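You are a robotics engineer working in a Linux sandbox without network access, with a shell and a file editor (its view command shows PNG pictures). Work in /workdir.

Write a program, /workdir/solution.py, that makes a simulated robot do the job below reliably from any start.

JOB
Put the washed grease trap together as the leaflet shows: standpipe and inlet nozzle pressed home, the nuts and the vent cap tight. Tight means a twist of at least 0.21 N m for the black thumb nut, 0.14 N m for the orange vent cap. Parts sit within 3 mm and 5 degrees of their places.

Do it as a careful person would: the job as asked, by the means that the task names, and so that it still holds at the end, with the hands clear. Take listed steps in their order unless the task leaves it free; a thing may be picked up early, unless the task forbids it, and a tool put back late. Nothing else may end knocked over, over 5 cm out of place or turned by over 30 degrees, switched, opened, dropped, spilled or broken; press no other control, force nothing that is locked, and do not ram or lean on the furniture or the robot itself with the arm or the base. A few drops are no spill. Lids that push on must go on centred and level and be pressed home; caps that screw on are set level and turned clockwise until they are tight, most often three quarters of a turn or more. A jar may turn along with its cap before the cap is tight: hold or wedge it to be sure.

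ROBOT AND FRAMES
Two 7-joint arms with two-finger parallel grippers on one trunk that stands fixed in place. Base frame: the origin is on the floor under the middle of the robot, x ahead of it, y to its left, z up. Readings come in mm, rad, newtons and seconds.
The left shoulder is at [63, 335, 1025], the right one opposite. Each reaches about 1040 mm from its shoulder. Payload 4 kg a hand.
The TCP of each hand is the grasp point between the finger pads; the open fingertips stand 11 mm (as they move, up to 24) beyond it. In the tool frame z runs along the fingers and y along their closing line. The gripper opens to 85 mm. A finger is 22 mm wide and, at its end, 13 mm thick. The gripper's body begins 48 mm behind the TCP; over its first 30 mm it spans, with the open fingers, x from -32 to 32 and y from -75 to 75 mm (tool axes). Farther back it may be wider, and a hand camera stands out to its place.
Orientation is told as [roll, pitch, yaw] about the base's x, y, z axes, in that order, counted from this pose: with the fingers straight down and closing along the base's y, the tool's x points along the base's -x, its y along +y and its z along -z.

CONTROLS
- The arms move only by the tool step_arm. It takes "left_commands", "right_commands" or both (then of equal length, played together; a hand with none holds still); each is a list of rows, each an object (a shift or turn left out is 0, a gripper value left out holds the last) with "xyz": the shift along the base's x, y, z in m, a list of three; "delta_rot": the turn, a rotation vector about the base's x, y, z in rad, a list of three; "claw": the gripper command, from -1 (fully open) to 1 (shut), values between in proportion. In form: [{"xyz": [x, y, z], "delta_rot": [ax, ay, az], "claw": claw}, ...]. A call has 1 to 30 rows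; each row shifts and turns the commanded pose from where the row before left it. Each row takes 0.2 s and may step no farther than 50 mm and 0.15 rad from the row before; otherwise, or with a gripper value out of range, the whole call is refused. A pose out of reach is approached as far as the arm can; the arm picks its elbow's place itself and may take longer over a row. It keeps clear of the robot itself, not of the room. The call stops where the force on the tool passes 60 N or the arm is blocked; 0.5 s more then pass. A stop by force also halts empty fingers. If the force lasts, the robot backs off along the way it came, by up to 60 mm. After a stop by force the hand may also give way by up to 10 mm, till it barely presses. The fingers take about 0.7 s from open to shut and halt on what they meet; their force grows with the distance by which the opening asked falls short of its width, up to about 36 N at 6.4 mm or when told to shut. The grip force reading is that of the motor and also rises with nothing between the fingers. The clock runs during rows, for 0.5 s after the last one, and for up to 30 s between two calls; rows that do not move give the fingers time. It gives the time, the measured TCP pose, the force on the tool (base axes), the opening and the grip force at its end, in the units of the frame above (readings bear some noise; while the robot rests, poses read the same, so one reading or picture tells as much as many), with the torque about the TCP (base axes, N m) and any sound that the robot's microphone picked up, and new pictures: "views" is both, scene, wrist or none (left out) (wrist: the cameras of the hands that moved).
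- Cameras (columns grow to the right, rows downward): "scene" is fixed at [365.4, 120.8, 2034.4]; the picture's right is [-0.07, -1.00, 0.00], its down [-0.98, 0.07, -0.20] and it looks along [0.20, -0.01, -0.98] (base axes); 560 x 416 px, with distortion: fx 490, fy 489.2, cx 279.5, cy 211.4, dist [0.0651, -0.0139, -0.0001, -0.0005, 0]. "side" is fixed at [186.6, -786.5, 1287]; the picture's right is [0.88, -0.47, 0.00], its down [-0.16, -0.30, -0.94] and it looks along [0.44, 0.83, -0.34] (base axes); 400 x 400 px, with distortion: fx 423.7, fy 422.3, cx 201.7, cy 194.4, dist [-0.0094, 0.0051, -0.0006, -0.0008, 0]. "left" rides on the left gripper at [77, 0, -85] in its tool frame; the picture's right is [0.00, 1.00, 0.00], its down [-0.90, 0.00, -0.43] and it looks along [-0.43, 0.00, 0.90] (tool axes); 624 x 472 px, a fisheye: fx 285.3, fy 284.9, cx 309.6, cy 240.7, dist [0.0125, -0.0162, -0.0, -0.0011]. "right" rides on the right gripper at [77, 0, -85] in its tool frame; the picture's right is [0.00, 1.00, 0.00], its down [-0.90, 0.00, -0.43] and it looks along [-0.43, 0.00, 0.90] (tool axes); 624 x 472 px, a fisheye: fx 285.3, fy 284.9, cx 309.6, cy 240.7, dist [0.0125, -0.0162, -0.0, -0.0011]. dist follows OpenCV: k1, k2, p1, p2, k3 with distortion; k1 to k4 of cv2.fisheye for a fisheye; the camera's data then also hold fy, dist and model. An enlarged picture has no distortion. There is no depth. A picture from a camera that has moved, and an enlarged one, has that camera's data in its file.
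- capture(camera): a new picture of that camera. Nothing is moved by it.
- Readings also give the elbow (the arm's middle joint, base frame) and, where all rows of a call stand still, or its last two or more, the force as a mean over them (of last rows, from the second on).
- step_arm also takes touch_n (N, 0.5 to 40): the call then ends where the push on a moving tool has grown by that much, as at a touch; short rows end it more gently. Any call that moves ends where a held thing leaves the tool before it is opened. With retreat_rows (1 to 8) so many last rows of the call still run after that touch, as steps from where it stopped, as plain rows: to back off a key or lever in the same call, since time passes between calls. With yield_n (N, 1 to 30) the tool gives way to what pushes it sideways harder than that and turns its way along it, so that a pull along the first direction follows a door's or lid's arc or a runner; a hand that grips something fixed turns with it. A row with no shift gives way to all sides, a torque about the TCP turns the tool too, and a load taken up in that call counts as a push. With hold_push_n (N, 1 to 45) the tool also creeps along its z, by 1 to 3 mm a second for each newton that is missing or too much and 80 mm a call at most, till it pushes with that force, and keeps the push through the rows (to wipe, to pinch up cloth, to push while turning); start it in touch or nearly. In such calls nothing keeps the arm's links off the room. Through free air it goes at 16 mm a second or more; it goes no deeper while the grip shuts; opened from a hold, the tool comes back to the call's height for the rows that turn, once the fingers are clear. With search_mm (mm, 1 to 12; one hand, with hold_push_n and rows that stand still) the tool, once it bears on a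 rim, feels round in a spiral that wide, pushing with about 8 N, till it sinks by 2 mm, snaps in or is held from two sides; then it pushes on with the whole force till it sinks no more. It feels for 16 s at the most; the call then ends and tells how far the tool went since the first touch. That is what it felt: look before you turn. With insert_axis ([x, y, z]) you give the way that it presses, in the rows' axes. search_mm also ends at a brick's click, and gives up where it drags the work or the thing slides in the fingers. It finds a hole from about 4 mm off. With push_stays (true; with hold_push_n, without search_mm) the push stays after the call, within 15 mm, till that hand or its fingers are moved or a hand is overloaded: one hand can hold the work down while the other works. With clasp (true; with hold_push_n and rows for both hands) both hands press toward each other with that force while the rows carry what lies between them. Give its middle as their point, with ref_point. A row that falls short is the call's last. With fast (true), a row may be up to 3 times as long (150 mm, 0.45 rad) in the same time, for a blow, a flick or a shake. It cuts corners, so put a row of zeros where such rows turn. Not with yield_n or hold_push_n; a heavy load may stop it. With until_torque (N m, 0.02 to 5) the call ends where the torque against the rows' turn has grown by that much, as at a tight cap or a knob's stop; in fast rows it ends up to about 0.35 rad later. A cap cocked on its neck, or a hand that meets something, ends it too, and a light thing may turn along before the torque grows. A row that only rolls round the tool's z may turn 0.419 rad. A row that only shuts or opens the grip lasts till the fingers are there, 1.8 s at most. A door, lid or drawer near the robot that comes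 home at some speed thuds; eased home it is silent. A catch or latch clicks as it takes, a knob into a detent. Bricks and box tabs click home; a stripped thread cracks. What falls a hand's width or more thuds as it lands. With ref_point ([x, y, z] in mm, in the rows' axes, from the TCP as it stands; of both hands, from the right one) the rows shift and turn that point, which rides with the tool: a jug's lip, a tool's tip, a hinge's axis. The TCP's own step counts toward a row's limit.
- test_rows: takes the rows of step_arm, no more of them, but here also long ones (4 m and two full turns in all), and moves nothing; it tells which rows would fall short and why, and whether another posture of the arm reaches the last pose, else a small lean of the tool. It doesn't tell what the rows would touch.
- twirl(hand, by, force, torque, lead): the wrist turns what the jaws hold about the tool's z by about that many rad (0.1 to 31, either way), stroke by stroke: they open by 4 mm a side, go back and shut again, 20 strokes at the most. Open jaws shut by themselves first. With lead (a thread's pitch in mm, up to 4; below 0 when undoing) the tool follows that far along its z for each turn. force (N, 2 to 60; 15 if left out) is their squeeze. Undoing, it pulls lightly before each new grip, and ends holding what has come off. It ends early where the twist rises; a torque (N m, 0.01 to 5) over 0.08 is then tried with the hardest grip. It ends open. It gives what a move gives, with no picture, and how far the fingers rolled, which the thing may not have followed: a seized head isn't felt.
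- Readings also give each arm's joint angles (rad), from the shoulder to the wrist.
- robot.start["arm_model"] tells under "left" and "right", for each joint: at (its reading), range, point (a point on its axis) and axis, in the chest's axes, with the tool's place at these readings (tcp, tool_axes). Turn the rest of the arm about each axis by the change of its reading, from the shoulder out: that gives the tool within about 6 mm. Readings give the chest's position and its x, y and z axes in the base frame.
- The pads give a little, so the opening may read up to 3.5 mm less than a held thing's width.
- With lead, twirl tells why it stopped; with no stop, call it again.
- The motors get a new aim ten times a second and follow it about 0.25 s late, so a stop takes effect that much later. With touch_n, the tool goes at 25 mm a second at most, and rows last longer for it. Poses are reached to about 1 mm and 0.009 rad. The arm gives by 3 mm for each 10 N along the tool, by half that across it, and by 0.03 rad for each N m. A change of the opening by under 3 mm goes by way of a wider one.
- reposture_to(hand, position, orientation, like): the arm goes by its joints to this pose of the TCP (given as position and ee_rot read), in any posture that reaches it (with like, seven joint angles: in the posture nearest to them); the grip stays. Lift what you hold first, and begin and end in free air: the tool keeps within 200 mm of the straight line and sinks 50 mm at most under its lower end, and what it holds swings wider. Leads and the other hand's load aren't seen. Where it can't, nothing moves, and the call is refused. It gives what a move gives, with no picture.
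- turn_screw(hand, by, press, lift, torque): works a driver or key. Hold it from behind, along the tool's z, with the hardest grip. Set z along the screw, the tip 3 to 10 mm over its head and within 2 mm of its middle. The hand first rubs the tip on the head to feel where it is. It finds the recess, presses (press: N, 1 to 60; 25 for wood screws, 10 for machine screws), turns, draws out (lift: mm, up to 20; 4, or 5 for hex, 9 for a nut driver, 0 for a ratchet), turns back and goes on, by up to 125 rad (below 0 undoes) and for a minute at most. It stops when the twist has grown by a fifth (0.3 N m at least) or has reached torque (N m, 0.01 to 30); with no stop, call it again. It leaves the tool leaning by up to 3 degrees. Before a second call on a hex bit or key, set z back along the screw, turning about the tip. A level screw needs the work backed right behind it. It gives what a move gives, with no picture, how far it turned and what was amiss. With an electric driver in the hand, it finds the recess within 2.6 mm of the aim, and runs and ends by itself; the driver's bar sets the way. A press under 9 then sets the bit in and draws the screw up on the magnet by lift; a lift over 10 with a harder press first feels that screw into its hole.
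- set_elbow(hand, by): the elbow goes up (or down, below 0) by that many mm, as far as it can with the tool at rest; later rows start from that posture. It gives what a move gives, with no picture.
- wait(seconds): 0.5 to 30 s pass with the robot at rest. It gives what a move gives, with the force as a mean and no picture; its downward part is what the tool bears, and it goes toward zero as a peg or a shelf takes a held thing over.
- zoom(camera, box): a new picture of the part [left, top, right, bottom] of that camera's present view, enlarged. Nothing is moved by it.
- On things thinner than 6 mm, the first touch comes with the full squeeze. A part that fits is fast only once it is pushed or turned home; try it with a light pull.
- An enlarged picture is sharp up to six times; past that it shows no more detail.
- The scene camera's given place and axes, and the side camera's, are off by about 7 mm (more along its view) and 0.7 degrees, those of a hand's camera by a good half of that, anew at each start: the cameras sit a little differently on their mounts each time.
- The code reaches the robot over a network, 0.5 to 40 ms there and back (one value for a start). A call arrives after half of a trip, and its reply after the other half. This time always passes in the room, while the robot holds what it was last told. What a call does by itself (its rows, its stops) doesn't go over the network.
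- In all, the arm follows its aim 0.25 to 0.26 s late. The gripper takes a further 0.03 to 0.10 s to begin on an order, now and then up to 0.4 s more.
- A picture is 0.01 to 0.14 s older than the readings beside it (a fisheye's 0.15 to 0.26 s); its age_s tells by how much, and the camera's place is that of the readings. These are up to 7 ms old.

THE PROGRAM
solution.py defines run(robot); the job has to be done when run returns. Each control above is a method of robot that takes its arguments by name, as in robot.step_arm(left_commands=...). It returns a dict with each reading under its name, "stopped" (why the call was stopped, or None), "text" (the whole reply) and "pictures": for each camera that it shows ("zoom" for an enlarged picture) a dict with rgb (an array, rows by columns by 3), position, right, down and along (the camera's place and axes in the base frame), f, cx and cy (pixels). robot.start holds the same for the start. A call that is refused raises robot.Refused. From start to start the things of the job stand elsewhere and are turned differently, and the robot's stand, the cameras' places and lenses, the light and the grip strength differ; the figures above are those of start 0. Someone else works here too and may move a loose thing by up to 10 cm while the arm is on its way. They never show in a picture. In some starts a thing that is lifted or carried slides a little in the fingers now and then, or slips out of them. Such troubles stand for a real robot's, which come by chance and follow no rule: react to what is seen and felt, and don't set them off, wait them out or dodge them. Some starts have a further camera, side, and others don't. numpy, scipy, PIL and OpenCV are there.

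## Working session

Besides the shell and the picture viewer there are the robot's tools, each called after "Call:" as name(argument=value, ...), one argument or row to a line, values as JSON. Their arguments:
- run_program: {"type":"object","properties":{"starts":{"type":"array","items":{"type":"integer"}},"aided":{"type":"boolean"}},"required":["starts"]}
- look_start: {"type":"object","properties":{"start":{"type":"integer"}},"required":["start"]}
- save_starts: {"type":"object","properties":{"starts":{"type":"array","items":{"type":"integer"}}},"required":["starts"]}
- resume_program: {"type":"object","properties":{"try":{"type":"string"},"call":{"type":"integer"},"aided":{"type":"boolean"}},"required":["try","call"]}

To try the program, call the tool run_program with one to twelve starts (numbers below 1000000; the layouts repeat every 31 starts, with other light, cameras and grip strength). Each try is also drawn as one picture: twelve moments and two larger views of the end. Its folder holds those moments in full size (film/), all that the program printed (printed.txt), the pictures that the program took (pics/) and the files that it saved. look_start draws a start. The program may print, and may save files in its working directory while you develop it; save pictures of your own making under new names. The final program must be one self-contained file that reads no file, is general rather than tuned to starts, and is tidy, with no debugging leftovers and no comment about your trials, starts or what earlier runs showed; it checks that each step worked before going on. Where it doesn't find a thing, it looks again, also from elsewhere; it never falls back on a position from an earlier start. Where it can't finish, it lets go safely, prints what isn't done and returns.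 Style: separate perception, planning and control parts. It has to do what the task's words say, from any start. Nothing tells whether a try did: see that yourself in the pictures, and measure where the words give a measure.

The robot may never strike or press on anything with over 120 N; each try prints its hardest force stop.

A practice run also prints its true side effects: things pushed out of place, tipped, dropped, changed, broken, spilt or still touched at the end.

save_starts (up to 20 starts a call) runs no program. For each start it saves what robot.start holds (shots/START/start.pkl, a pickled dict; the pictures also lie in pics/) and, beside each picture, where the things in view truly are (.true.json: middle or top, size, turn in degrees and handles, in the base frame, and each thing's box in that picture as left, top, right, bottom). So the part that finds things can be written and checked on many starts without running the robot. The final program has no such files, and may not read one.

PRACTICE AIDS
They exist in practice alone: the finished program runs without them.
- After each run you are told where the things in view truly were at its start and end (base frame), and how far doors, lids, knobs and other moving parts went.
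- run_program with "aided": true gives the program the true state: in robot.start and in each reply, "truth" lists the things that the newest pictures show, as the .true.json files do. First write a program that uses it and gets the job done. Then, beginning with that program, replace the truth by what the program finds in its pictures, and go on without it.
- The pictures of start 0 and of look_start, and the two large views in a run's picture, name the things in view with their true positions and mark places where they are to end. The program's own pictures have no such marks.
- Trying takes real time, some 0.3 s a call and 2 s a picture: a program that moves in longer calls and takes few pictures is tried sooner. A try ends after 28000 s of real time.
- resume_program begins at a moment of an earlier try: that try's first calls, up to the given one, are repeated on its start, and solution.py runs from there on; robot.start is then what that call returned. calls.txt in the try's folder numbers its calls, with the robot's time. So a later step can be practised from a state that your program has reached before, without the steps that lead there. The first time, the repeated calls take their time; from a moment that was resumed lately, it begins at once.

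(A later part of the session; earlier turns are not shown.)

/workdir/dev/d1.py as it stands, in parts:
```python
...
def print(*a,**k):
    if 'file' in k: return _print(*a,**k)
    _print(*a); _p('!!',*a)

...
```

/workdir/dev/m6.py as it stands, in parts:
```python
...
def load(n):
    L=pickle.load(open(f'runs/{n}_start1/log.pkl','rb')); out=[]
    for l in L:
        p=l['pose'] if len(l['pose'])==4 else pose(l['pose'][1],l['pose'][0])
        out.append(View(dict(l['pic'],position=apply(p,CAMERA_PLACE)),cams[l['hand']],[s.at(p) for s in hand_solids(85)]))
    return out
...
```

```bash
cd /workdir; cut -c1-190 runs/020_start1/log.txt
```

```text
19/30 c10  search tank: ['(595.1,17.9,842.0) y-93.1 t0.0 s0.99 n186']
36/52 c17  search tank: ['(606.5,16.7,840.0) y-93.4 t0.0 s0.71 n263']
136/169 c70  calib (599.5,16.0,840.0) y-93.3 t0.0 0.9544530296868646 16  | err [ 0.5 -0.   0. ] y-0.3 t0 [array([ 4.03,  3.52, -0.97, -0.18,  0.15, -0.17]), array([-0.69,  1.65, 10.  ,  0.19
191/247 c104  search lid: ['(711.3,365.7,843.4) y-89.9 t0.0 s0.97 n818']
191/253 c104  search yellow baffle: ['(581.8,-285.4,843.8) y90.3 t2.7 s0.90 n558']
191/265 c104  search green baffle: ['(583.0,-239.2,841.1) y90.2 t2.2 s0.78 n478', '(583.0,-193.8,841.3) y90.2 t2.5 s0.75 n621']
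191/282 c104  search strainer basket: ['(732.3,-249.4,843.5) y-0.5 t0.0 s0.95 n496']
191/287 c104  search standpipe: ['(742.1,-360.2,844.7) y0.0 t0.0 s0.88 n527']
191/290 c104  search siphon bell: ['(655.1,-513.0,840.0) y0.0 t0.0 s1.00 n335']
191/292 c104  search inlet nozzle: ['(559.1,-337.3,843.8) y0.0 t0.0 s0.90 n289']
191/293 c104  search vent cap: ['(550.2,587.8,838.9) y0.0 t0.0 s0.95 n122']
191/298 c104  search thumb nut: ['(615.9,605.8,839.4) y0.0 t0.0 s0.98 n186', '(567.2,476.8,843.2) y0.0 t0.0 s0.98 n124', '(541.4,354.5,844.2) y0.0 t0.0 s0.99 n109', '(512.4,297.1,844.1) y0.0
191/301 c104  search blue tray: ['(652.8,365.6,843.3) y90.1 t0.0 s0.81 n1415']
191/306 c104  search leaflet: ['(788.1,-10.9,845.9) y-89.7 t0.0 s0.70 n882']
191/306 c104 ===== STEP 0 green baffle at call 104
191/307 c104 PLAN green baffle (583.0,-193.8,841.3) y90.2 t2.5 -> (601.5,49.9,847.0) y-93.3 t0.0 right head 0 lean 20 cant 0 end -3 m27
235/326 c111  fit1 reach_round green baffle (582.2,-195.4,843.8) y90.3 t2.2 s0.99 n295 d[-0.8 -1.6  2.5] | err [ 0.2 -0.2  0.3] y0.3 t2
240/330 c115  fit2 reach_round green baffle (582.1,-195.4,843.8) y90.2 t2.2 s0.99 n428 d[-0.1 -0.  -0. ] | err [ 0.1 -0.2  0.3] y0.2 t2
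240/330 c115  fit3 reach_round green baffle (581.6,-195.5,843.0) y90.2 t2.3 s1.00 n277 d[-0.5 -0.1 -0.8] | err [-0.4 -0.2 -0.6] y0.2 t2
244/333 c119   picked w 3.9 f 29.9
257/345 c126  fit4 look_at_load green baffle (602.4,48.9,1003.3) y86.7 t0.4 s0.98 n300 d[ 0.1 -0.8  1.4] | err [0.4 0.2 0.8] y-0.3 t0
258/347 c128  fit5 track_base tank (600.2,16.0,840.0) y-93.3 t0.0 s0.99 n186 d[ 0.6 -0.   0. ] | err [ 1.2 -0.  -0. ] y-0.3 t0
261/352 c133  fit6 look_at_load green baffle (603.5,49.1,973.6) y86.8 t0.1 s0.97 n297 d[-0.   0.3  0.3] | err [0.5 0.2 1.1] y-0.2 t0
267/356 c138   lower gap -2.9 xy [-0.5 -0.4] F [0.6, -0.1, -1.4]
277/363 c140    # step_arm ['touch_n'] stopped in row 13 (right hand): the force on the tool changed by as much as was asked; the commanded pose now lies on the row's line, as far along as t
277/363 c140   lower gap 0.9 xy [-0.5 -0.4] F [-0.9, -0.4, 0.1]
296/374 c150  fit7 check green baffle (601.3,49.7,845.9) y87.0 t0.1 s0.80 n374 d[-0.4  0.2 -2.1] | err [ 0.2 -0.3 -0.6] y-0.0 t0
299/376 c153  fit8 track_base tank (599.7,15.9,840.0) y-93.3 t0.0 s1.00 n144 d[-0.5 -0.   0. ] | err [ 0.7 -0.1 -0. ] y-0.3 t0
299/376 c153 ===== STEP 1 yellow baffle at call 153
299/376 c153 PLAN yellow baffle (581.8,-285.4,843.8) y90.3 t2.7 -> (599.4,11.9,847.0) y-93.3 t0.0 right head 0 lean 15 cant 0 end -3 m35
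311/384 c160  fit9 reach_round yellow baffle (582.3,-285.3,842.9) y90.3 t2.5 s0.95 n334 d[ 0.5  0.1 -0.9] | err [ 0.3  0.2 -0.6] y0.3 t3
316/387 c164  fit10 reach_round yellow baffle (582.4,-285.2,842.7) y90.3 t2.5 s0.96 n460 d[ 0.   0.1 -0.2] | err [ 0.3  0.2 -0.8] y0.3 t3
316/387 c164  fit11 reach_round yellow baffle (581.8,-285.5,842.0) y90.3 t2.6 s1.00 n289 d[-0.6 -0.2 -0.7] | err [-0.3  0.2 -1.5] y0.3 t3
320/392 c168   picked w 4.2 f 29.6
333/415 c175  fit12 look_at_load yellow baffle (599.8,11.5,1003.9) y86.3 t0.6 s0.94 n229 d[ 0.2 -1.1  0.7] | err [ 1.1 -0.9  0.4] y-0.7 t0
334/419 c177  fit13 track_base tank (599.9,16.4,840.0) y-93.4 t0.0 s0.99 n186 d[0.2 0.5 0. ] | err [ 0.9  0.4 -0. ] y-0.4 t0
337/427 c182  fit14 look_at_load yellow baffle (599.4,12.0,974.5) y86.4 t0.3 s0.92 n228 d[-0.1 -0.1 -0.1] | err [ 0.7 -0.9  0. ] y-0.6 t1
342/435 c186   lower gap -1.5 xy [0.2 0. ] F [0.2, 0.6, -0.9]
352/452 c188   lower gap 0.0 xy [-0.2 -0.3] F [0.3, -1.1, 4.7]
371/473 c198  fit15 check yellow baffle (599.4,12.7,847.3) y86.8 t0.9 s0.77 n362 d[0.  0.5 0.2] | err [ 0.4 -0.2 -0.2] y-0.2 t1
375/477 c201  fit16 track_base tank (599.5,16.1,840.0) y-93.3 t0.0 s1.00 n143 d[-0.4 -0.3  0. ] | err [ 0.5  0.1 -0. ] y-0.3 t0
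375/477 c201 ===== STEP 2 green baffle at call 201
375/477 c201 PLAN green baffle (583.0,-239.2,841.1) y90.2 t2.2 -> (597.1,-25.8,847.0) y-93.3 t0.0 right head 0 lean 10 cant 0 end -3 m35
387/489 c208  fit17 reach_round green baffle (582.2,-240.2,843.6) y90.3 t2.2 s1.00 n291 d[-0.8 -1.1  2.6] | err [ 0.2 -0.1  0.1] y0.3 t2
392/495 c212  fit18 reach_round green baffle (582.0,-240.2,843.8) y90.2 t2.2 s1.00 n429 d[-0.2 -0.   0.1] | err [ 0.  -0.1  0.2] y0.2 t2
392/495 c212  fit19 reach_round green baffle (581.3,-240.3,843.2) y90.2 t2.2 s1.00 n279 d[-0.7 -0.1 -0.6] | err [-0.7 -0.1 -0.4] y0.2 t2
395/501 c215   picked w 3.9 f 30.0
408/522 c222  fit20 look_at_load green baffle (598.2,-25.8,1002.4) y86.9 t0.1 s0.98 n313 d[0.3 0.4 0.9] | err [0.2 0.2 0.9] y-0.1 t0
409/525 c224  fit21 track_base tank (599.9,16.5,840.0) y-93.3 t0.0 s0.98 n186 d[0.4 0.4 0. ] | err [ 0.9  0.5 -0. ] y-0.3 t0
412/531 c229  fit22 look_at_load green baffle (597.3,-24.5,973.2) y86.9 t0.1 s0.98 n311 d[ 0.2  0.  -0.1] | err [0.2 0.5 0.7] y-0.1 t0
417/538 c233   lower gap -1.6 xy [-0.6 -0. ] F [0.6, -0.2, -0.9]
427/552 c235    # step_arm ['touch_n'] stopped in row 13 (right hand): the force on the tool changed by as much as was asked; the commanded pose now lies on the row's line, as far along as t
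427/552 c235   lower gap 0.8 xy [-0.1 -0.1] F [1.1, -0.1, -0.1]
445/574 c245  fit23 check green baffle (596.3,-26.0,846.1) y87.2 t0.0 s0.73 n373 d[-1.1 -0.4 -1.7] | err [ 0.3  0.1 -0.4] y0.2 t0
449/578 c248  fit24 track_base tank (599.6,16.1,840.0) y-93.3 t0.0 s0.99 n144 d[-0.2 -0.4  0. ] | err [ 0.6  0.1 -0. ] y-0.3 t0
449/578 c248 ===== STEP 3 standpipe at call 248
449/579 c248 PLAN standpipe (742.1,-360.2,844.7) y0.0 t0.0 -> (594.6,-70.8,847.0) y-93.3 t0.0 right head -30 lean 10 cant 0 end 87 m34
456/586 c252  fit25 reach_round standpipe (741.2,-360.9,843.3) y0.0 t0.0 s0.70 n141 d[-1.  -0.7 -1.4] | err [ 0.2  0.1 -0.7] t0
461/591 c256  fit26 reach_round standpipe (741.2,-360.9,843.9) y0.0 t0.0 s0.63 n282 d[ 0.1 -0.   0.6] | err [ 0.2  0.1 -0.1] t0
461/591 c256  fit27 reach_round standpipe (740.9,-360.6,843.6) y0.0 t0.0 s0.57 n141 d[-0.3  0.2 -0.3] | err [-0.1  0.4 -0.4] t0
464/595 c259   picked w 31.9 f 34.0
479/620 c266  fit28 look_at_load standpipe (593.7,-71.1,1004.1) y116.5 t0.1 s0.79 n264 d[ 0.4 -0.   0.9] | err [ 0.7 -0.   0.1] t0
479/620 c266  fit29 look_at_load standpipe (593.7,-71.0,1004.1) y116.5 t0.0 s0.79 n264 d[ -0.6 -13.4  -0.3] | err [ 0.7 -0.   0.1] t0
479/620 c266  fit30 look_at_load standpipe (593.7,-71.1,1004.1) y116.5 t0.1 s0.79 n264 d[ 1.4 13.3 -0.3] | err [ 0.7 -0.1  0.1] t0
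479/620 c266  fit31 look_at_load standpipe (593.6,-70.3,993.7) y116.4 t0.8 s0.54 n265 d[ 0.2 -0.8 -0.6] | err [  0.7   0.1 -10.3] t0
479/621 c266  fit32 look_at_load standpipe (593.7,-70.8,1004.0) y116.2 t0.2 s0.80 n264 d[ -1.7 -28.7  -4.8] | err [0.7 0.  0. ] t0
479/621 c266  fit33 look_at_load standpipe (592.3,-81.8,1002.9) y116.1 t6.4 s0.44 n262 d[ 1.  18.2 -5.9] | err [-0.1 -5.9 -1.3] t0
479/621 c266  fit34 look_at_load standpipe (593.8,-64.8,994.1) y116.4 t6.9 s0.45 n261 d[ -0.7 -11.3  -2. ] | err [  0.6   1.  -10.2] t0
479/621 c266  fit35 look_at_load standpipe (593.6,-71.1,994.2) y116.4 t0.7 s0.51 n268 d[ 1.4 14.5 -1.8] | err [ 0.7  0.4 -9.8] t0
482/626 c268  fit36 track_base tank (599.6,16.1,840.0) y-93.3 t0.0 s0.00 n0 d[0. 0. 0.] | err [ 0.6  0.1 -0. ] y-0.3 t0
486/634 c273  fit37 look_at_load standpipe (593.7,-71.4,873.5) y116.7 t0.1 s0.80 n213 d[ 0.  -0.1 -0. ] | err [ 0.7 -0.3  0.5] t0
486/634 c273  fit38 look_at_load standpipe (593.7,-71.3,873.5) y116.7 t0.1 s0.80 n213 d[ -0.9 -13.4  -1.2] | err [ 0.7 -0.3  0.5] t0
486/634 c273  fit39 look_at_load standpipe (593.7,-71.4,873.5) y116.7 t0.2 s0.80 n212 d[ 0.9 13.1 -1.2] | err [ 0.7 -0.3  0.5] t0
486/634 c273  fit40 look_at_load standpipe (593.7,-71.4,873.4) y116.4 t0.1 s0.79 n213 d[-0.1 -1.7  8.7] | err [ 0.7 -0.4  0.4] t0
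486/634 c273  fit41 look_at_load standpipe (593.7,-71.3,873.5) y116.7 t0.0 s0.80 n213 d[ -2.1 -28.7  -5.6] | err [ 0.7 -0.3  0.5] t0
486/635 c273  fit42 look_at_load standpipe (590.5,-87.4,875.0) y115.9 t10.5 s0.53 n220 d[-1.2 12.6 -4.2] | err [-1.  -8.6  1.2] t0
486/635 c273  fit43 look_at_load standpipe (593.3,-59.9,865.6) y116.8 t9.6 s0.44 n204 d[-1.7 -6.1 -0.7] | err [ 0.1  3.8 -8. ] t0
486/635 c273  fit44 look_at_load standpipe (593.8,-72.8,868.1) y116.8 t1.8 s0.46 n217 d[ 1.2 12.9  1.7] | err [ 0.7 -0.4 -4.9] t0
497/650 c283    # step_arm ['touch_n'] heard: snap
497/650 c283   lower gap 0.4 xy [-0.7 -1.3] F [-2.5, -2.8, 9.4]
501/655 c285    # step_arm [] heard: pop
503/659 c289  fit45 look_at_load standpipe (594.3,-69.9,1002.3) y116.8 t0.2 s0.78 n260 d[0.5 0.2 0.3] | err [ 0.2 -0.   0.3] t0
503/660 c289  fit46 look_at_load standpipe (594.3,-69.9,1002.3) y116.7 t0.3 s0.79 n260 d[ -0.4 -13.   -0.8] | err [0.2 0.  0.3] t0
503/660 c289  fit47 look_at_load standpipe (594.4,-70.0,1002.3) y116.8 t0.2 s0.78 n258 d[ 1.5 13.4 -0.9] | err [ 0.2 -0.1  0.3] t0
503/660 c289  fit48 look_at_load standpipe (594.3,-69.3,992.3) y116.7 t0.8 s0.54 n259 d[ 0.3 -0.7 -0.8] | err [ 0.2  0.1 -9.7] t0
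503/660 c289  fit49 look_at_load standpipe (594.4,-69.5,1002.2) y116.6 t0.5 s0.80 n260 d[ -1.5 -28.1  -5.3] | err [0.2 0.2 0.2] t0
503/660 c289  fit50 look_at_load standpipe (592.9,-80.0,1001.1) y116.7 t5.9 s0.47 n263 d[ 1.1 18.9 -6.5] | err [-0.6 -5.5 -1.2] t0
503/661 c289  fit51 look_at_load standpipe (594.4,-64.3,991.9) y116.8 t6.7 s0.49 n254 d[ -0.6 -11.6  -2.9] | err [  0.1   0.6 -10.4] t0
503/661 c289  fit52 look_at_load standpipe (594.2,-69.6,992.3) y116.7 t0.6 s0.52 n266 d[ 1.5 15.  -2.5] | err [ 0.2  0.  -9.7] t0
505/664 c291  fit53 track_base tank (599.6,16.1,840.0) y-93.3 t0.0 s0.00 n0 d[0. 0. 0.] | err [ 0.6  0.1 -0. ] y-0.3 t0
509/672 c296  fit54 look_at_load standpipe (594.0,-71.2,872.0) y116.7 t0.6 s0.81 n212 d[-0.2 -0.8 -0.3] | err [ 0.5 -0.2  0. ] t1
514/679 c298    # step_arm ['touch_n'] heard: snap
514/679 c298   lower gap 0.0 xy [-0.3 -1.3] F [-2.5, -6.2, 11.0]
517/686 c300    # step_arm [] heard: pop
519/690 c304  fit55 look_at_load standpipe (594.8,-69.3,1002.5) y116.9 t0.2 s0.83 n264 d[0.2 0.5 0.5] | err [ 0.8 -0.1  0.5] t1
520/693 c306  fit56 track_base tank (599.6,16.1,840.0) y-93.3 t0.0 s0.00 n0 d[0. 0. 0.] | err [ 0.6  0.1 -0. ] y-0.3 t0
524/701 c311  fit57 look_at_load standpipe (593.9,-69.5,872.7) y116.8 t0.6 s0.77 n212 d[-0.2  0.   0. ] | err [0.3 0.4 0.7] t1
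524/702 c311  fit58 look_at_load standpipe (593.9,-69.2,872.8) y116.8 t0.6 s0.77 n212 d[ -1.2 -13.   -1.1] | err [0.3 0.5 0.8] t1
524/702 c311  fit59 look_at_load standpipe (594.0,-69.8,872.7) y117.1 t0.5 s0.78 n211 d[ 0.8 13.  -1.1] | err [0.4 0.2 0.7] t1
524/702 c311  fit60 look_at_load standpipe (594.5,-72.6,870.0) y117.2 t0.9 s0.68 n210 d[ 0.5 -4.7  6.2] | err [ 0.6 -1.9 -2. ] t1
524/702 c311  fit61 look_at_load standpipe (593.9,-68.9,872.8) y116.9 t0.8 s0.77 n212 d[ -2.4 -28.1  -5.5] | err [0.3 0.7 0.8] t1
524/702 c311  fit62 look_at_load standpipe (594.8,-75.0,871.3) y117.5 t2.9 s0.73 n209 d[ 2.6 23.2 -6.9] | err [ 0.7 -2.8 -0.7] t1
524/703 c311  fit63 look_at_load standpipe (593.5,-58.9,865.4) y117.1 t9.1 s0.43 n205 d[-1.7 -7.  -0.2] | err [-0.2  4.2 -7.2] t1
524/703 c311  fit64 look_at_load standpipe (594.1,-71.1,867.0) y117.1 t1.6 s0.44 n215 d[ 1.1 12.7  1.5] | err [ 0.3  0.1 -5. ] t1
536/719 c321    # step_arm ['touch_n'] heard: snap
536/719 c321   lower gap 0.6 xy [-0.5 -1.3] F [-5.3, -3.2, 10.5]
550/740 c324    # step_arm [] heard: pop
552/744 c327  fit65 look_at_load standpipe (735.9,-358.4,877.4) y0.2 t3.4 s0.53 n140 d[-5.6  4.1 -2.9] | err [-3.8  2.5 -2.7] t0
552/744 c327  fit66 look_at_load standpipe (739.8,-360.9,878.4) y0.1 t0.8 s0.52 n141 d[-13.2   8.4  -3. ] | err [-1.6  1.  -1.6] t0
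552/744 c327  fit67 look_at_load standpipe (734.4,-357.3,877.4) y0.1 t4.6 s0.53 n140 d[ 4.4 -1.7 -4. ] | err [-4.5  3.  -2.7] t0
552/744 c327  fit68 look_at_load standpipe (735.3,-357.9,877.1) y0.1 t3.8 s0.54 n140 d[-7.6  5.4  5.7] | err [-4.2  2.7 -3. ] t0
552/745 c327  fit69 look_at_load standpipe (753.5,-368.8,879.7) y0.5 t11.4 s0.41 n140 d[-12.7   8.4  -6.1] | err [ 4.2 -2.2 -1.1] t0
552/745 c327  fit70 look_at_load standpipe (716.4,-346.8,883.5) y1.9 t20.6 s0.32 n140 d[-0.3  0.8 -2.4] | err [-12.2   7.4   0.7] t0
552/745 c327  fit71 look_at_load standpipe (737.1,-359.2,877.3) y0.1 t2.4 s0.52 n140 d[-19.5  12.2   4.2] | err [-3.2  2.  -2.7] t0
552/745 c327  fit72 look_at_load standpipe (728.2,-354.1,879.2) y0.7 t10.4 s0.51 n140 d[-0.9  1.   6.1] | err [-6.8  4.1 -1.5] t0
558/754 c329   lower gap -2.2 xy [ 0.6 -0.6] F [-0.5, -0.2, 1.9]
560/757 c331 !! the standpipe does not go into its place; trying again
560/758 c331 PLAN standpipe (741.8,-362.3,841.9) y-0.3 t0.0 -> (594.6,-70.8,847.0) y-93.3 t0.0 right head -15 lean 10 cant 0 end 87 m35
566/764 c335  fit73 reach_round standpipe (747.9,-365.4,843.6) y-0.3 t0.0 s0.74 n141 d[ 6.1 -3.1  1.7] | err [-0.1 -0.4 -0.4] t0
571/771 c339  fit74 reach_round standpipe (747.9,-365.4,844.0) y-0.3 t0.0 s0.66 n282 d[0.  0.1 0.4] | err [-0.1 -0.4 -0. ] t0
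571/771 c339  fit75 reach_round standpipe (747.3,-365.1,843.3) y-0.3 t0.0 s0.60 n141 d[-0.5  0.3 -0.7] | err [-0.7 -0.1 -0.7] t0
574/775 c342   picked w 31.2 f 34.1
588/801 c349  fit76 look_at_load standpipe (596.0,-69.6,1002.9) y101.5 t0.3 s0.79 n246 d[0.7 0.3 0.5] | err [-0.2  0.2  0.9] t0
588/802 c349  fit77 look_at_load standpipe (596.0,-69.6,1002.9) y101.5 t0.4 s0.80 n246 d[ -0.1 -12.8  -0.6] | err [-0.2  0.2  0.9] t0
588/802 c349  fit78 look_at_load standpipe (596.0,-69.7,1002.9) y101.6 t0.3 s0.79 n246 d[ 1.5 13.3 -0.7] | err [-0.2  0.1  0.9] t0
588/802 c349  fit79 look_at_load standpipe (595.8,-68.8,992.5) y101.4 t1.2 s0.55 n252 d[ 0.4 -0.5 -1. ] | err [-0.2  0.2 -9.5] t0
588/802 c349  fit80 look_at_load standpipe (594.2,-57.9,1005.1) y102.0 t8.4 s0.46 n240 d[ -2.8 -16.3  -2.7] | err [-1.6  5.7  2.6] t0
588/802 c349  fit81 look_at_load standpipe (594.2,-84.5,1002.5) y101.5 t9.2 s0.47 n256 d[ 0.7 13.6 -5.6] | err [-1.1 -7.5 -0.1] t0
588/803 c349  fit82 look_at_load standpipe (595.9,-65.7,992.7) y101.7 t5.8 s0.52 n250 d[ -0.4 -13.   -2.4] | err [-0.2 -0.1 -9.5] t0
588/803 c349  fit83 look_at_load standpipe (595.8,-69.2,993.0) y101.4 t0.7 s0.56 n252 d[ 1.4 14.8 -2.2] | err [-0.1  0.3 -9. ] t0
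591/808 c351  fit84 track_base tank (599.6,16.1,840.0) y-93.3 t0.0 s0.00 n0 d[0. 0. 0.] | err [ 0.6  0.1 -0. ] y-0.3 t0
595/817 c356  fit85 look_at_load standpipe (594.9,-70.6,871.7) y101.5 t0.4 s0.80 n197 d[-0.1 -0.5 -0.7] | err [-0.1 -0.3 -0.3] t1
595/817 c356  fit86 look_at_load standpipe (594.9,-70.6,871.7) y101.5 t0.4 s0.80 n197 d[ -0.9 -13.5  -1.7] | err [-0.1 -0.3 -0.3] t1
595/817 c356  fit87 look_at_load standpipe (594.9,-70.7,871.7) y101.5 t0.5 s0.79 n197 d[ 0.7 12.4 -2. ] | err [-0.1 -0.3 -0.3] t1
595/817 c356  fit88 look_at_load standpipe (594.9,-70.7,871.6) y101.5 t0.5 s0.80 n195 d[-0.2 -2.   8.1] | err [-0.1 -0.4 -0.4] t1
595/817 c356  fit89 look_at_load standpipe (594.8,-70.1,871.7) y101.5 t0.1 s0.78 n198 d[ -2.  -28.   -5.8] | err [-0.2 -0.  -0.3] t1
595/818 c356  fit90 look_at_load standpipe (595.8,-73.9,870.9) y101.9 t2.2 s0.74 n194 d[ 2.5 24.1 -7.2] | err [ 0.4 -2.3 -1.1] t1
595/818 c356  fit91 look_at_load standpipe (594.9,-70.6,871.6) y101.5 t0.4 s0.80 n196 d[ -1.2 -17.5   6.7] | err [-0.1 -0.3 -0.4] t1
595/818 c356  fit92 look_at_load standpipe (595.3,-72.8,863.5) y101.6 t1.7 s0.46 n197 d[ 1.1 11.4 -1.8] | err [ 0.2 -1.5 -8.5] t1
605/835 c364    # step_arm ['touch_n'] heard: snap
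605/835 c364   lower gap -0.0 xy [-0.7 -1.7] F [-3.5, -6.0, 10.7]
609/843 c366    # step_arm [] heard: pop
611/848 c370  fit93 look_at_load standpipe (594.5,-70.2,1003.0) y101.6 t0.5 s0.75 n244 d[0.1 0.4 0.2] | err [ 0.2 -0.3  0. ] t0
611/848 c370  fit94 look_at_load standpipe (594.5,-70.2,1003.0) y101.5 t0.5 s0.75 n244 d[ -0.7 -12.6  -0.8] | err [ 0.2 -0.3  0. ] t0
611/848 c370  fit95 look_at_load standpipe (594.5,-70.3,1003.1) y101.6 t0.5 s0.75 n244 d[ 0.9 13.4 -1.2] | err [ 0.2 -0.4  0. ] t0
611/848 c370  fit96 look_at_load standpipe (594.5,-69.3,992.5) y101.5 t1.4 s0.53 n251 d[-0.1 -0.2 -1.6] | err [  0.2  -0.3 -10.5] t0
611/849 c370  fit97 look_at_load standpipe (594.5,-70.1,1003.1) y101.5 t0.5 s0.74 n243 d[ -1.6 -27.7  -5. ] | err [ 0.1 -0.3  0.1] t0
611/849 c370  fit98 look_at_load standpipe (593.6,-81.8,1001.8) y101.6 t6.5 s0.44 n252 d[ 0.9 17.  -7. ] | err [-0.4 -6.8 -1.5] t0
611/849 c370  fit99 look_at_load standpipe (594.6,-65.6,992.7) y101.7 t6.2 s0.51 n247 d[ -0.9 -12.2  -2.7] | err [  0.2  -0.4 -10.5] t0
611/849 c370  fit100 look_at_load standpipe (594.4,-69.7,992.8) y101.4 t0.6 s0.53 n251 d[ 0.8 15.1 -3.1] | err [  0.3  -0.1 -10.2] t0
613/854 c372  fit101 track_base tank (599.6,16.1,840.0) y-93.3 t0.0 s0.00 n0 d[0. 0. 0.] | err [ 0.6  0.1 -0. ] y-0.3 t0
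617/862 c377  fit102 look_at_load standpipe (594.8,-71.0,872.7) y101.6 t0.1 s0.79 n192 d[-0.2 -0.1 -0.7] | err [ 0.7  0.  -0.3] t0
617/863 c377  fit103 look_at_load standpipe (594.8,-70.8,872.8) y101.6 t0.2 s0.80 n183 d[ -1.  -13.   -1.6] | err [ 0.7  0.1 -0.2] t0
617/863 c377  fit104 look_at_load standpipe (594.8,-71.0,872.7) y101.6 t0.1 s0.79 n192 d[ 0.6 12.9 -2. ] | err [ 0.7  0.  -0.3] t0
617/863 c377  fit105 look_at_load standpipe (594.8,-71.0,872.7) y101.6 t0.1 s0.80 n192 d[-0.3 -1.5  8.1] | err [ 0.7  0.  -0.3] t0
617/863 c377  fit106 look_at_load standpipe (593.1,-57.8,875.7) y102.1 t9.1 s0.56 n185 d[ -3.6 -15.1  -2.9] | err [-0.7  6.2  2.1] t0
617/863 c377  fit107 look_at_load standpipe (592.6,-88.4,873.0) y101.2 t11.7 s0.59 n208 d[-0.8 10.5 -6.3] | err [-0.4 -8.5 -0.9] t0
617/863 c377  fit108 look_at_load standpipe (593.8,-58.7,866.8) y101.9 t9.8 s0.41 n186 d[-2.3 -4.9  0.8] | err [-0.3  4.8 -6.9] t0
617/864 c377  fit109 look_at_load standpipe (595.0,-72.5,866.3) y101.6 t1.5 s0.47 n195 d[ 0.8 12.5 -0.1] | err [ 0.9 -0.4 -6.7] t0
624/874 c380    # step_arm ['touch_n'] heard: snap
624/874 c380   lower gap -0.3 xy [-0.8 -1.6] F [-1.2, -4.0, 7.7]
627/880 c382    # step_arm [] heard: pop
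629/886 c386  fit110 look_at_load standpipe (594.4,-69.8,1002.6) y101.6 t0.2 s0.71 n242 d[0.4 0.2 0.9] | err [0.2 0.3 0.6] t0
629/886 c386  fit111 look_at_load standpipe (594.4,-69.7,1002.6) y101.6 t0.2 s0.71 n242 d[ -0.3 -12.9  -0.1] | err [0.2 0.3 0.6] t0
629/886 c386  fit112 look_at_load standpipe (594.4,-69.8,1002.6) y101.6 t0.2 s0.71 n242 d[ 1.2 13.3 -0.4] | err [0.2 0.3 0.6] t0
629/886 c386  fit113 look_at_load standpipe (594.3,-69.0,992.1) y101.5 t1.0 s0.53 n250 d[ 0.2 -0.5 -0.7] | err [ 0.3  0.3 -9.9] t0
629/886 c386  fit114 look_at_load standpipe (592.7,-58.6,1004.6) y101.9 t7.5 s0.50 n238 d[ -2.9 -17.1  -2.3] | err [-1.2  5.6  2.2] t0
629/886 c386  fit115 look_at_load standpipe (593.4,-82.1,1001.5) y101.7 t7.2 s0.42 n252 d[ 1.2 16.1 -6.1] | err [-0.3 -6.6 -0.9] t0
629/887 c386  fit116 look_at_load standpipe (594.6,-65.3,991.7) y101.6 t6.1 s0.52 n247 d[ -0.4 -12.6  -2.6] | err [  0.2  -0.  -10.6] t0
629/887 c386  fit117 look_at_load standpipe (594.2,-69.1,992.1) y101.4 t0.8 s0.54 n250 d[ 1.1 15.1 -2.5] | err [ 0.3  0.2 -9.9] t0
632/893 c388  fit118 track_base tank (599.6,16.1,840.0) y-93.3 t0.0 s0.00 n0 d[0. 0. 0.] | err [ 0.6  0.1 -0. ] y-0.3 t0
636/902 c393  fit119 look_at_load standpipe (594.9,-71.2,872.3) y101.6 t0.3 s0.79 n194 d[-0.   0.1 -0.6] | err [ 0.8 -0.4  0.3] t0
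636/902 c393  fit120 look_at_load standpipe (594.9,-71.2,872.3) y101.6 t0.3 s0.78 n194 d[ -0.8 -12.9  -1.6] | err [ 0.8 -0.4  0.3] t0
636/902 c393  fit121 look_at_load standpipe (595.0,-71.2,872.3) y101.6 t0.3 s0.79 n194 d[ 0.8 13.  -1.9] | err [ 0.8 -0.4  0.3] t0
636/902 c393  fit122 look_at_load standpipe (594.9,-71.2,872.3) y101.6 t0.3 s0.78 n195 d[-0.1 -1.4  8.2] | err [ 0.8 -0.4  0.3] t0
636/902 c393  fit123 look_at_load standpipe (594.3,-67.5,872.9) y101.6 t2.6 s0.78 n185 d[ -2.4 -24.3  -5.2] | err [0.3 1.5 0.9] t0
636/903 c393  fit124 look_at_load standpipe (593.7,-85.9,872.1) y101.5 t9.6 s0.56 n209 d[ 0.4 13.3 -6.7] | err [ 0.2 -7.6 -0.5] t0
636/903 c393  fit125 look_at_load standpipe (593.9,-58.5,865.9) y101.9 t10.4 s0.44 n187 d[-2.1 -4.2  0.3] | err [-0.1  4.6 -6.9] t0
636/903 c393  fit126 look_at_load standpipe (595.2,-72.8,865.8) y101.6 t1.2 s0.47 n197 d[ 1.  12.6 -0.1] | err [ 1.  -0.8 -6.2] t0
642/912 c396    # step_arm ['touch_n'] heard: snap stopped in row 13 (right hand): the force on the tool changed by as much as was asked; the commanded pose now lies on the row's line, as fa
642/912 c396   lower gap 0.1 xy [-0.4 -1.6] F [-0.8, -2.4, 1.2]
644/914 c397    # step_arm ['touch_n'] stopped in row 5 (right hand): the force on the tool changed by as much as was asked; the commanded pose now lies on the row's line, as far along as th
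662/933 c407  fit127 check standpipe (594.1,-71.7,846.4) y101.5 t0.0 s0.72 n282 d[-0.2  0.6 -0.7] | err [ 0.1  0.3 -0.6] t0
666/938 c410  fit128 track_base tank (599.7,16.0,840.0) y-93.3 t0.0 s1.00 n142 d[ 0.1 -0.1  0. ] | err [ 0.7  0.  -0. ] y-0.3 t0
666/938 c410 ===== STEP 4 siphon bell at call 410
```

```bash
cd /workdir; python3 dev/tools.py 20 26 28 37 65 12 127; grep -n "snap\|pop" runs/020_start1/calls.txt | head -5; sed -n 283,286p runs/020_start1/calls.txt | cut -c1-300; python3 -c "
import pickle; s=pickle.load(open('runs/020_start1/state00.pkl','rb'))['start']; print(list(s)); print(s['truth'][0])"
```

```text
283 497.0 s step_arm
284 498.5 s step_arm
285 500.7 s step_arm
286 501.7 s wait
['stopped', 'text', 'time_s', 'left_position', 'left_ee_rot', 'left_ft_force', 'left_torque', 'left_gripper_width', 'left_grasp_force', 'left_joint angles', 'left_elbow', 'right_position', 'right_ee_rot', 'right_ft_force', 'right_torque', 'right_gripper_width', 'right_grasp_force', 'right_joint angles', 'right_elbow', 'chest position', 'chest axes', 'truth', 'pictures', 'arm_model']
{'name': 'steel grease trap tank', 'centre': [599.0, 16.0, 912.0], 'size': [300.0, 190.0, 144.0], 'yaw': -93.0, 'tilt': 0, 'foot_top_z': [840.0, 984.0]}
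```

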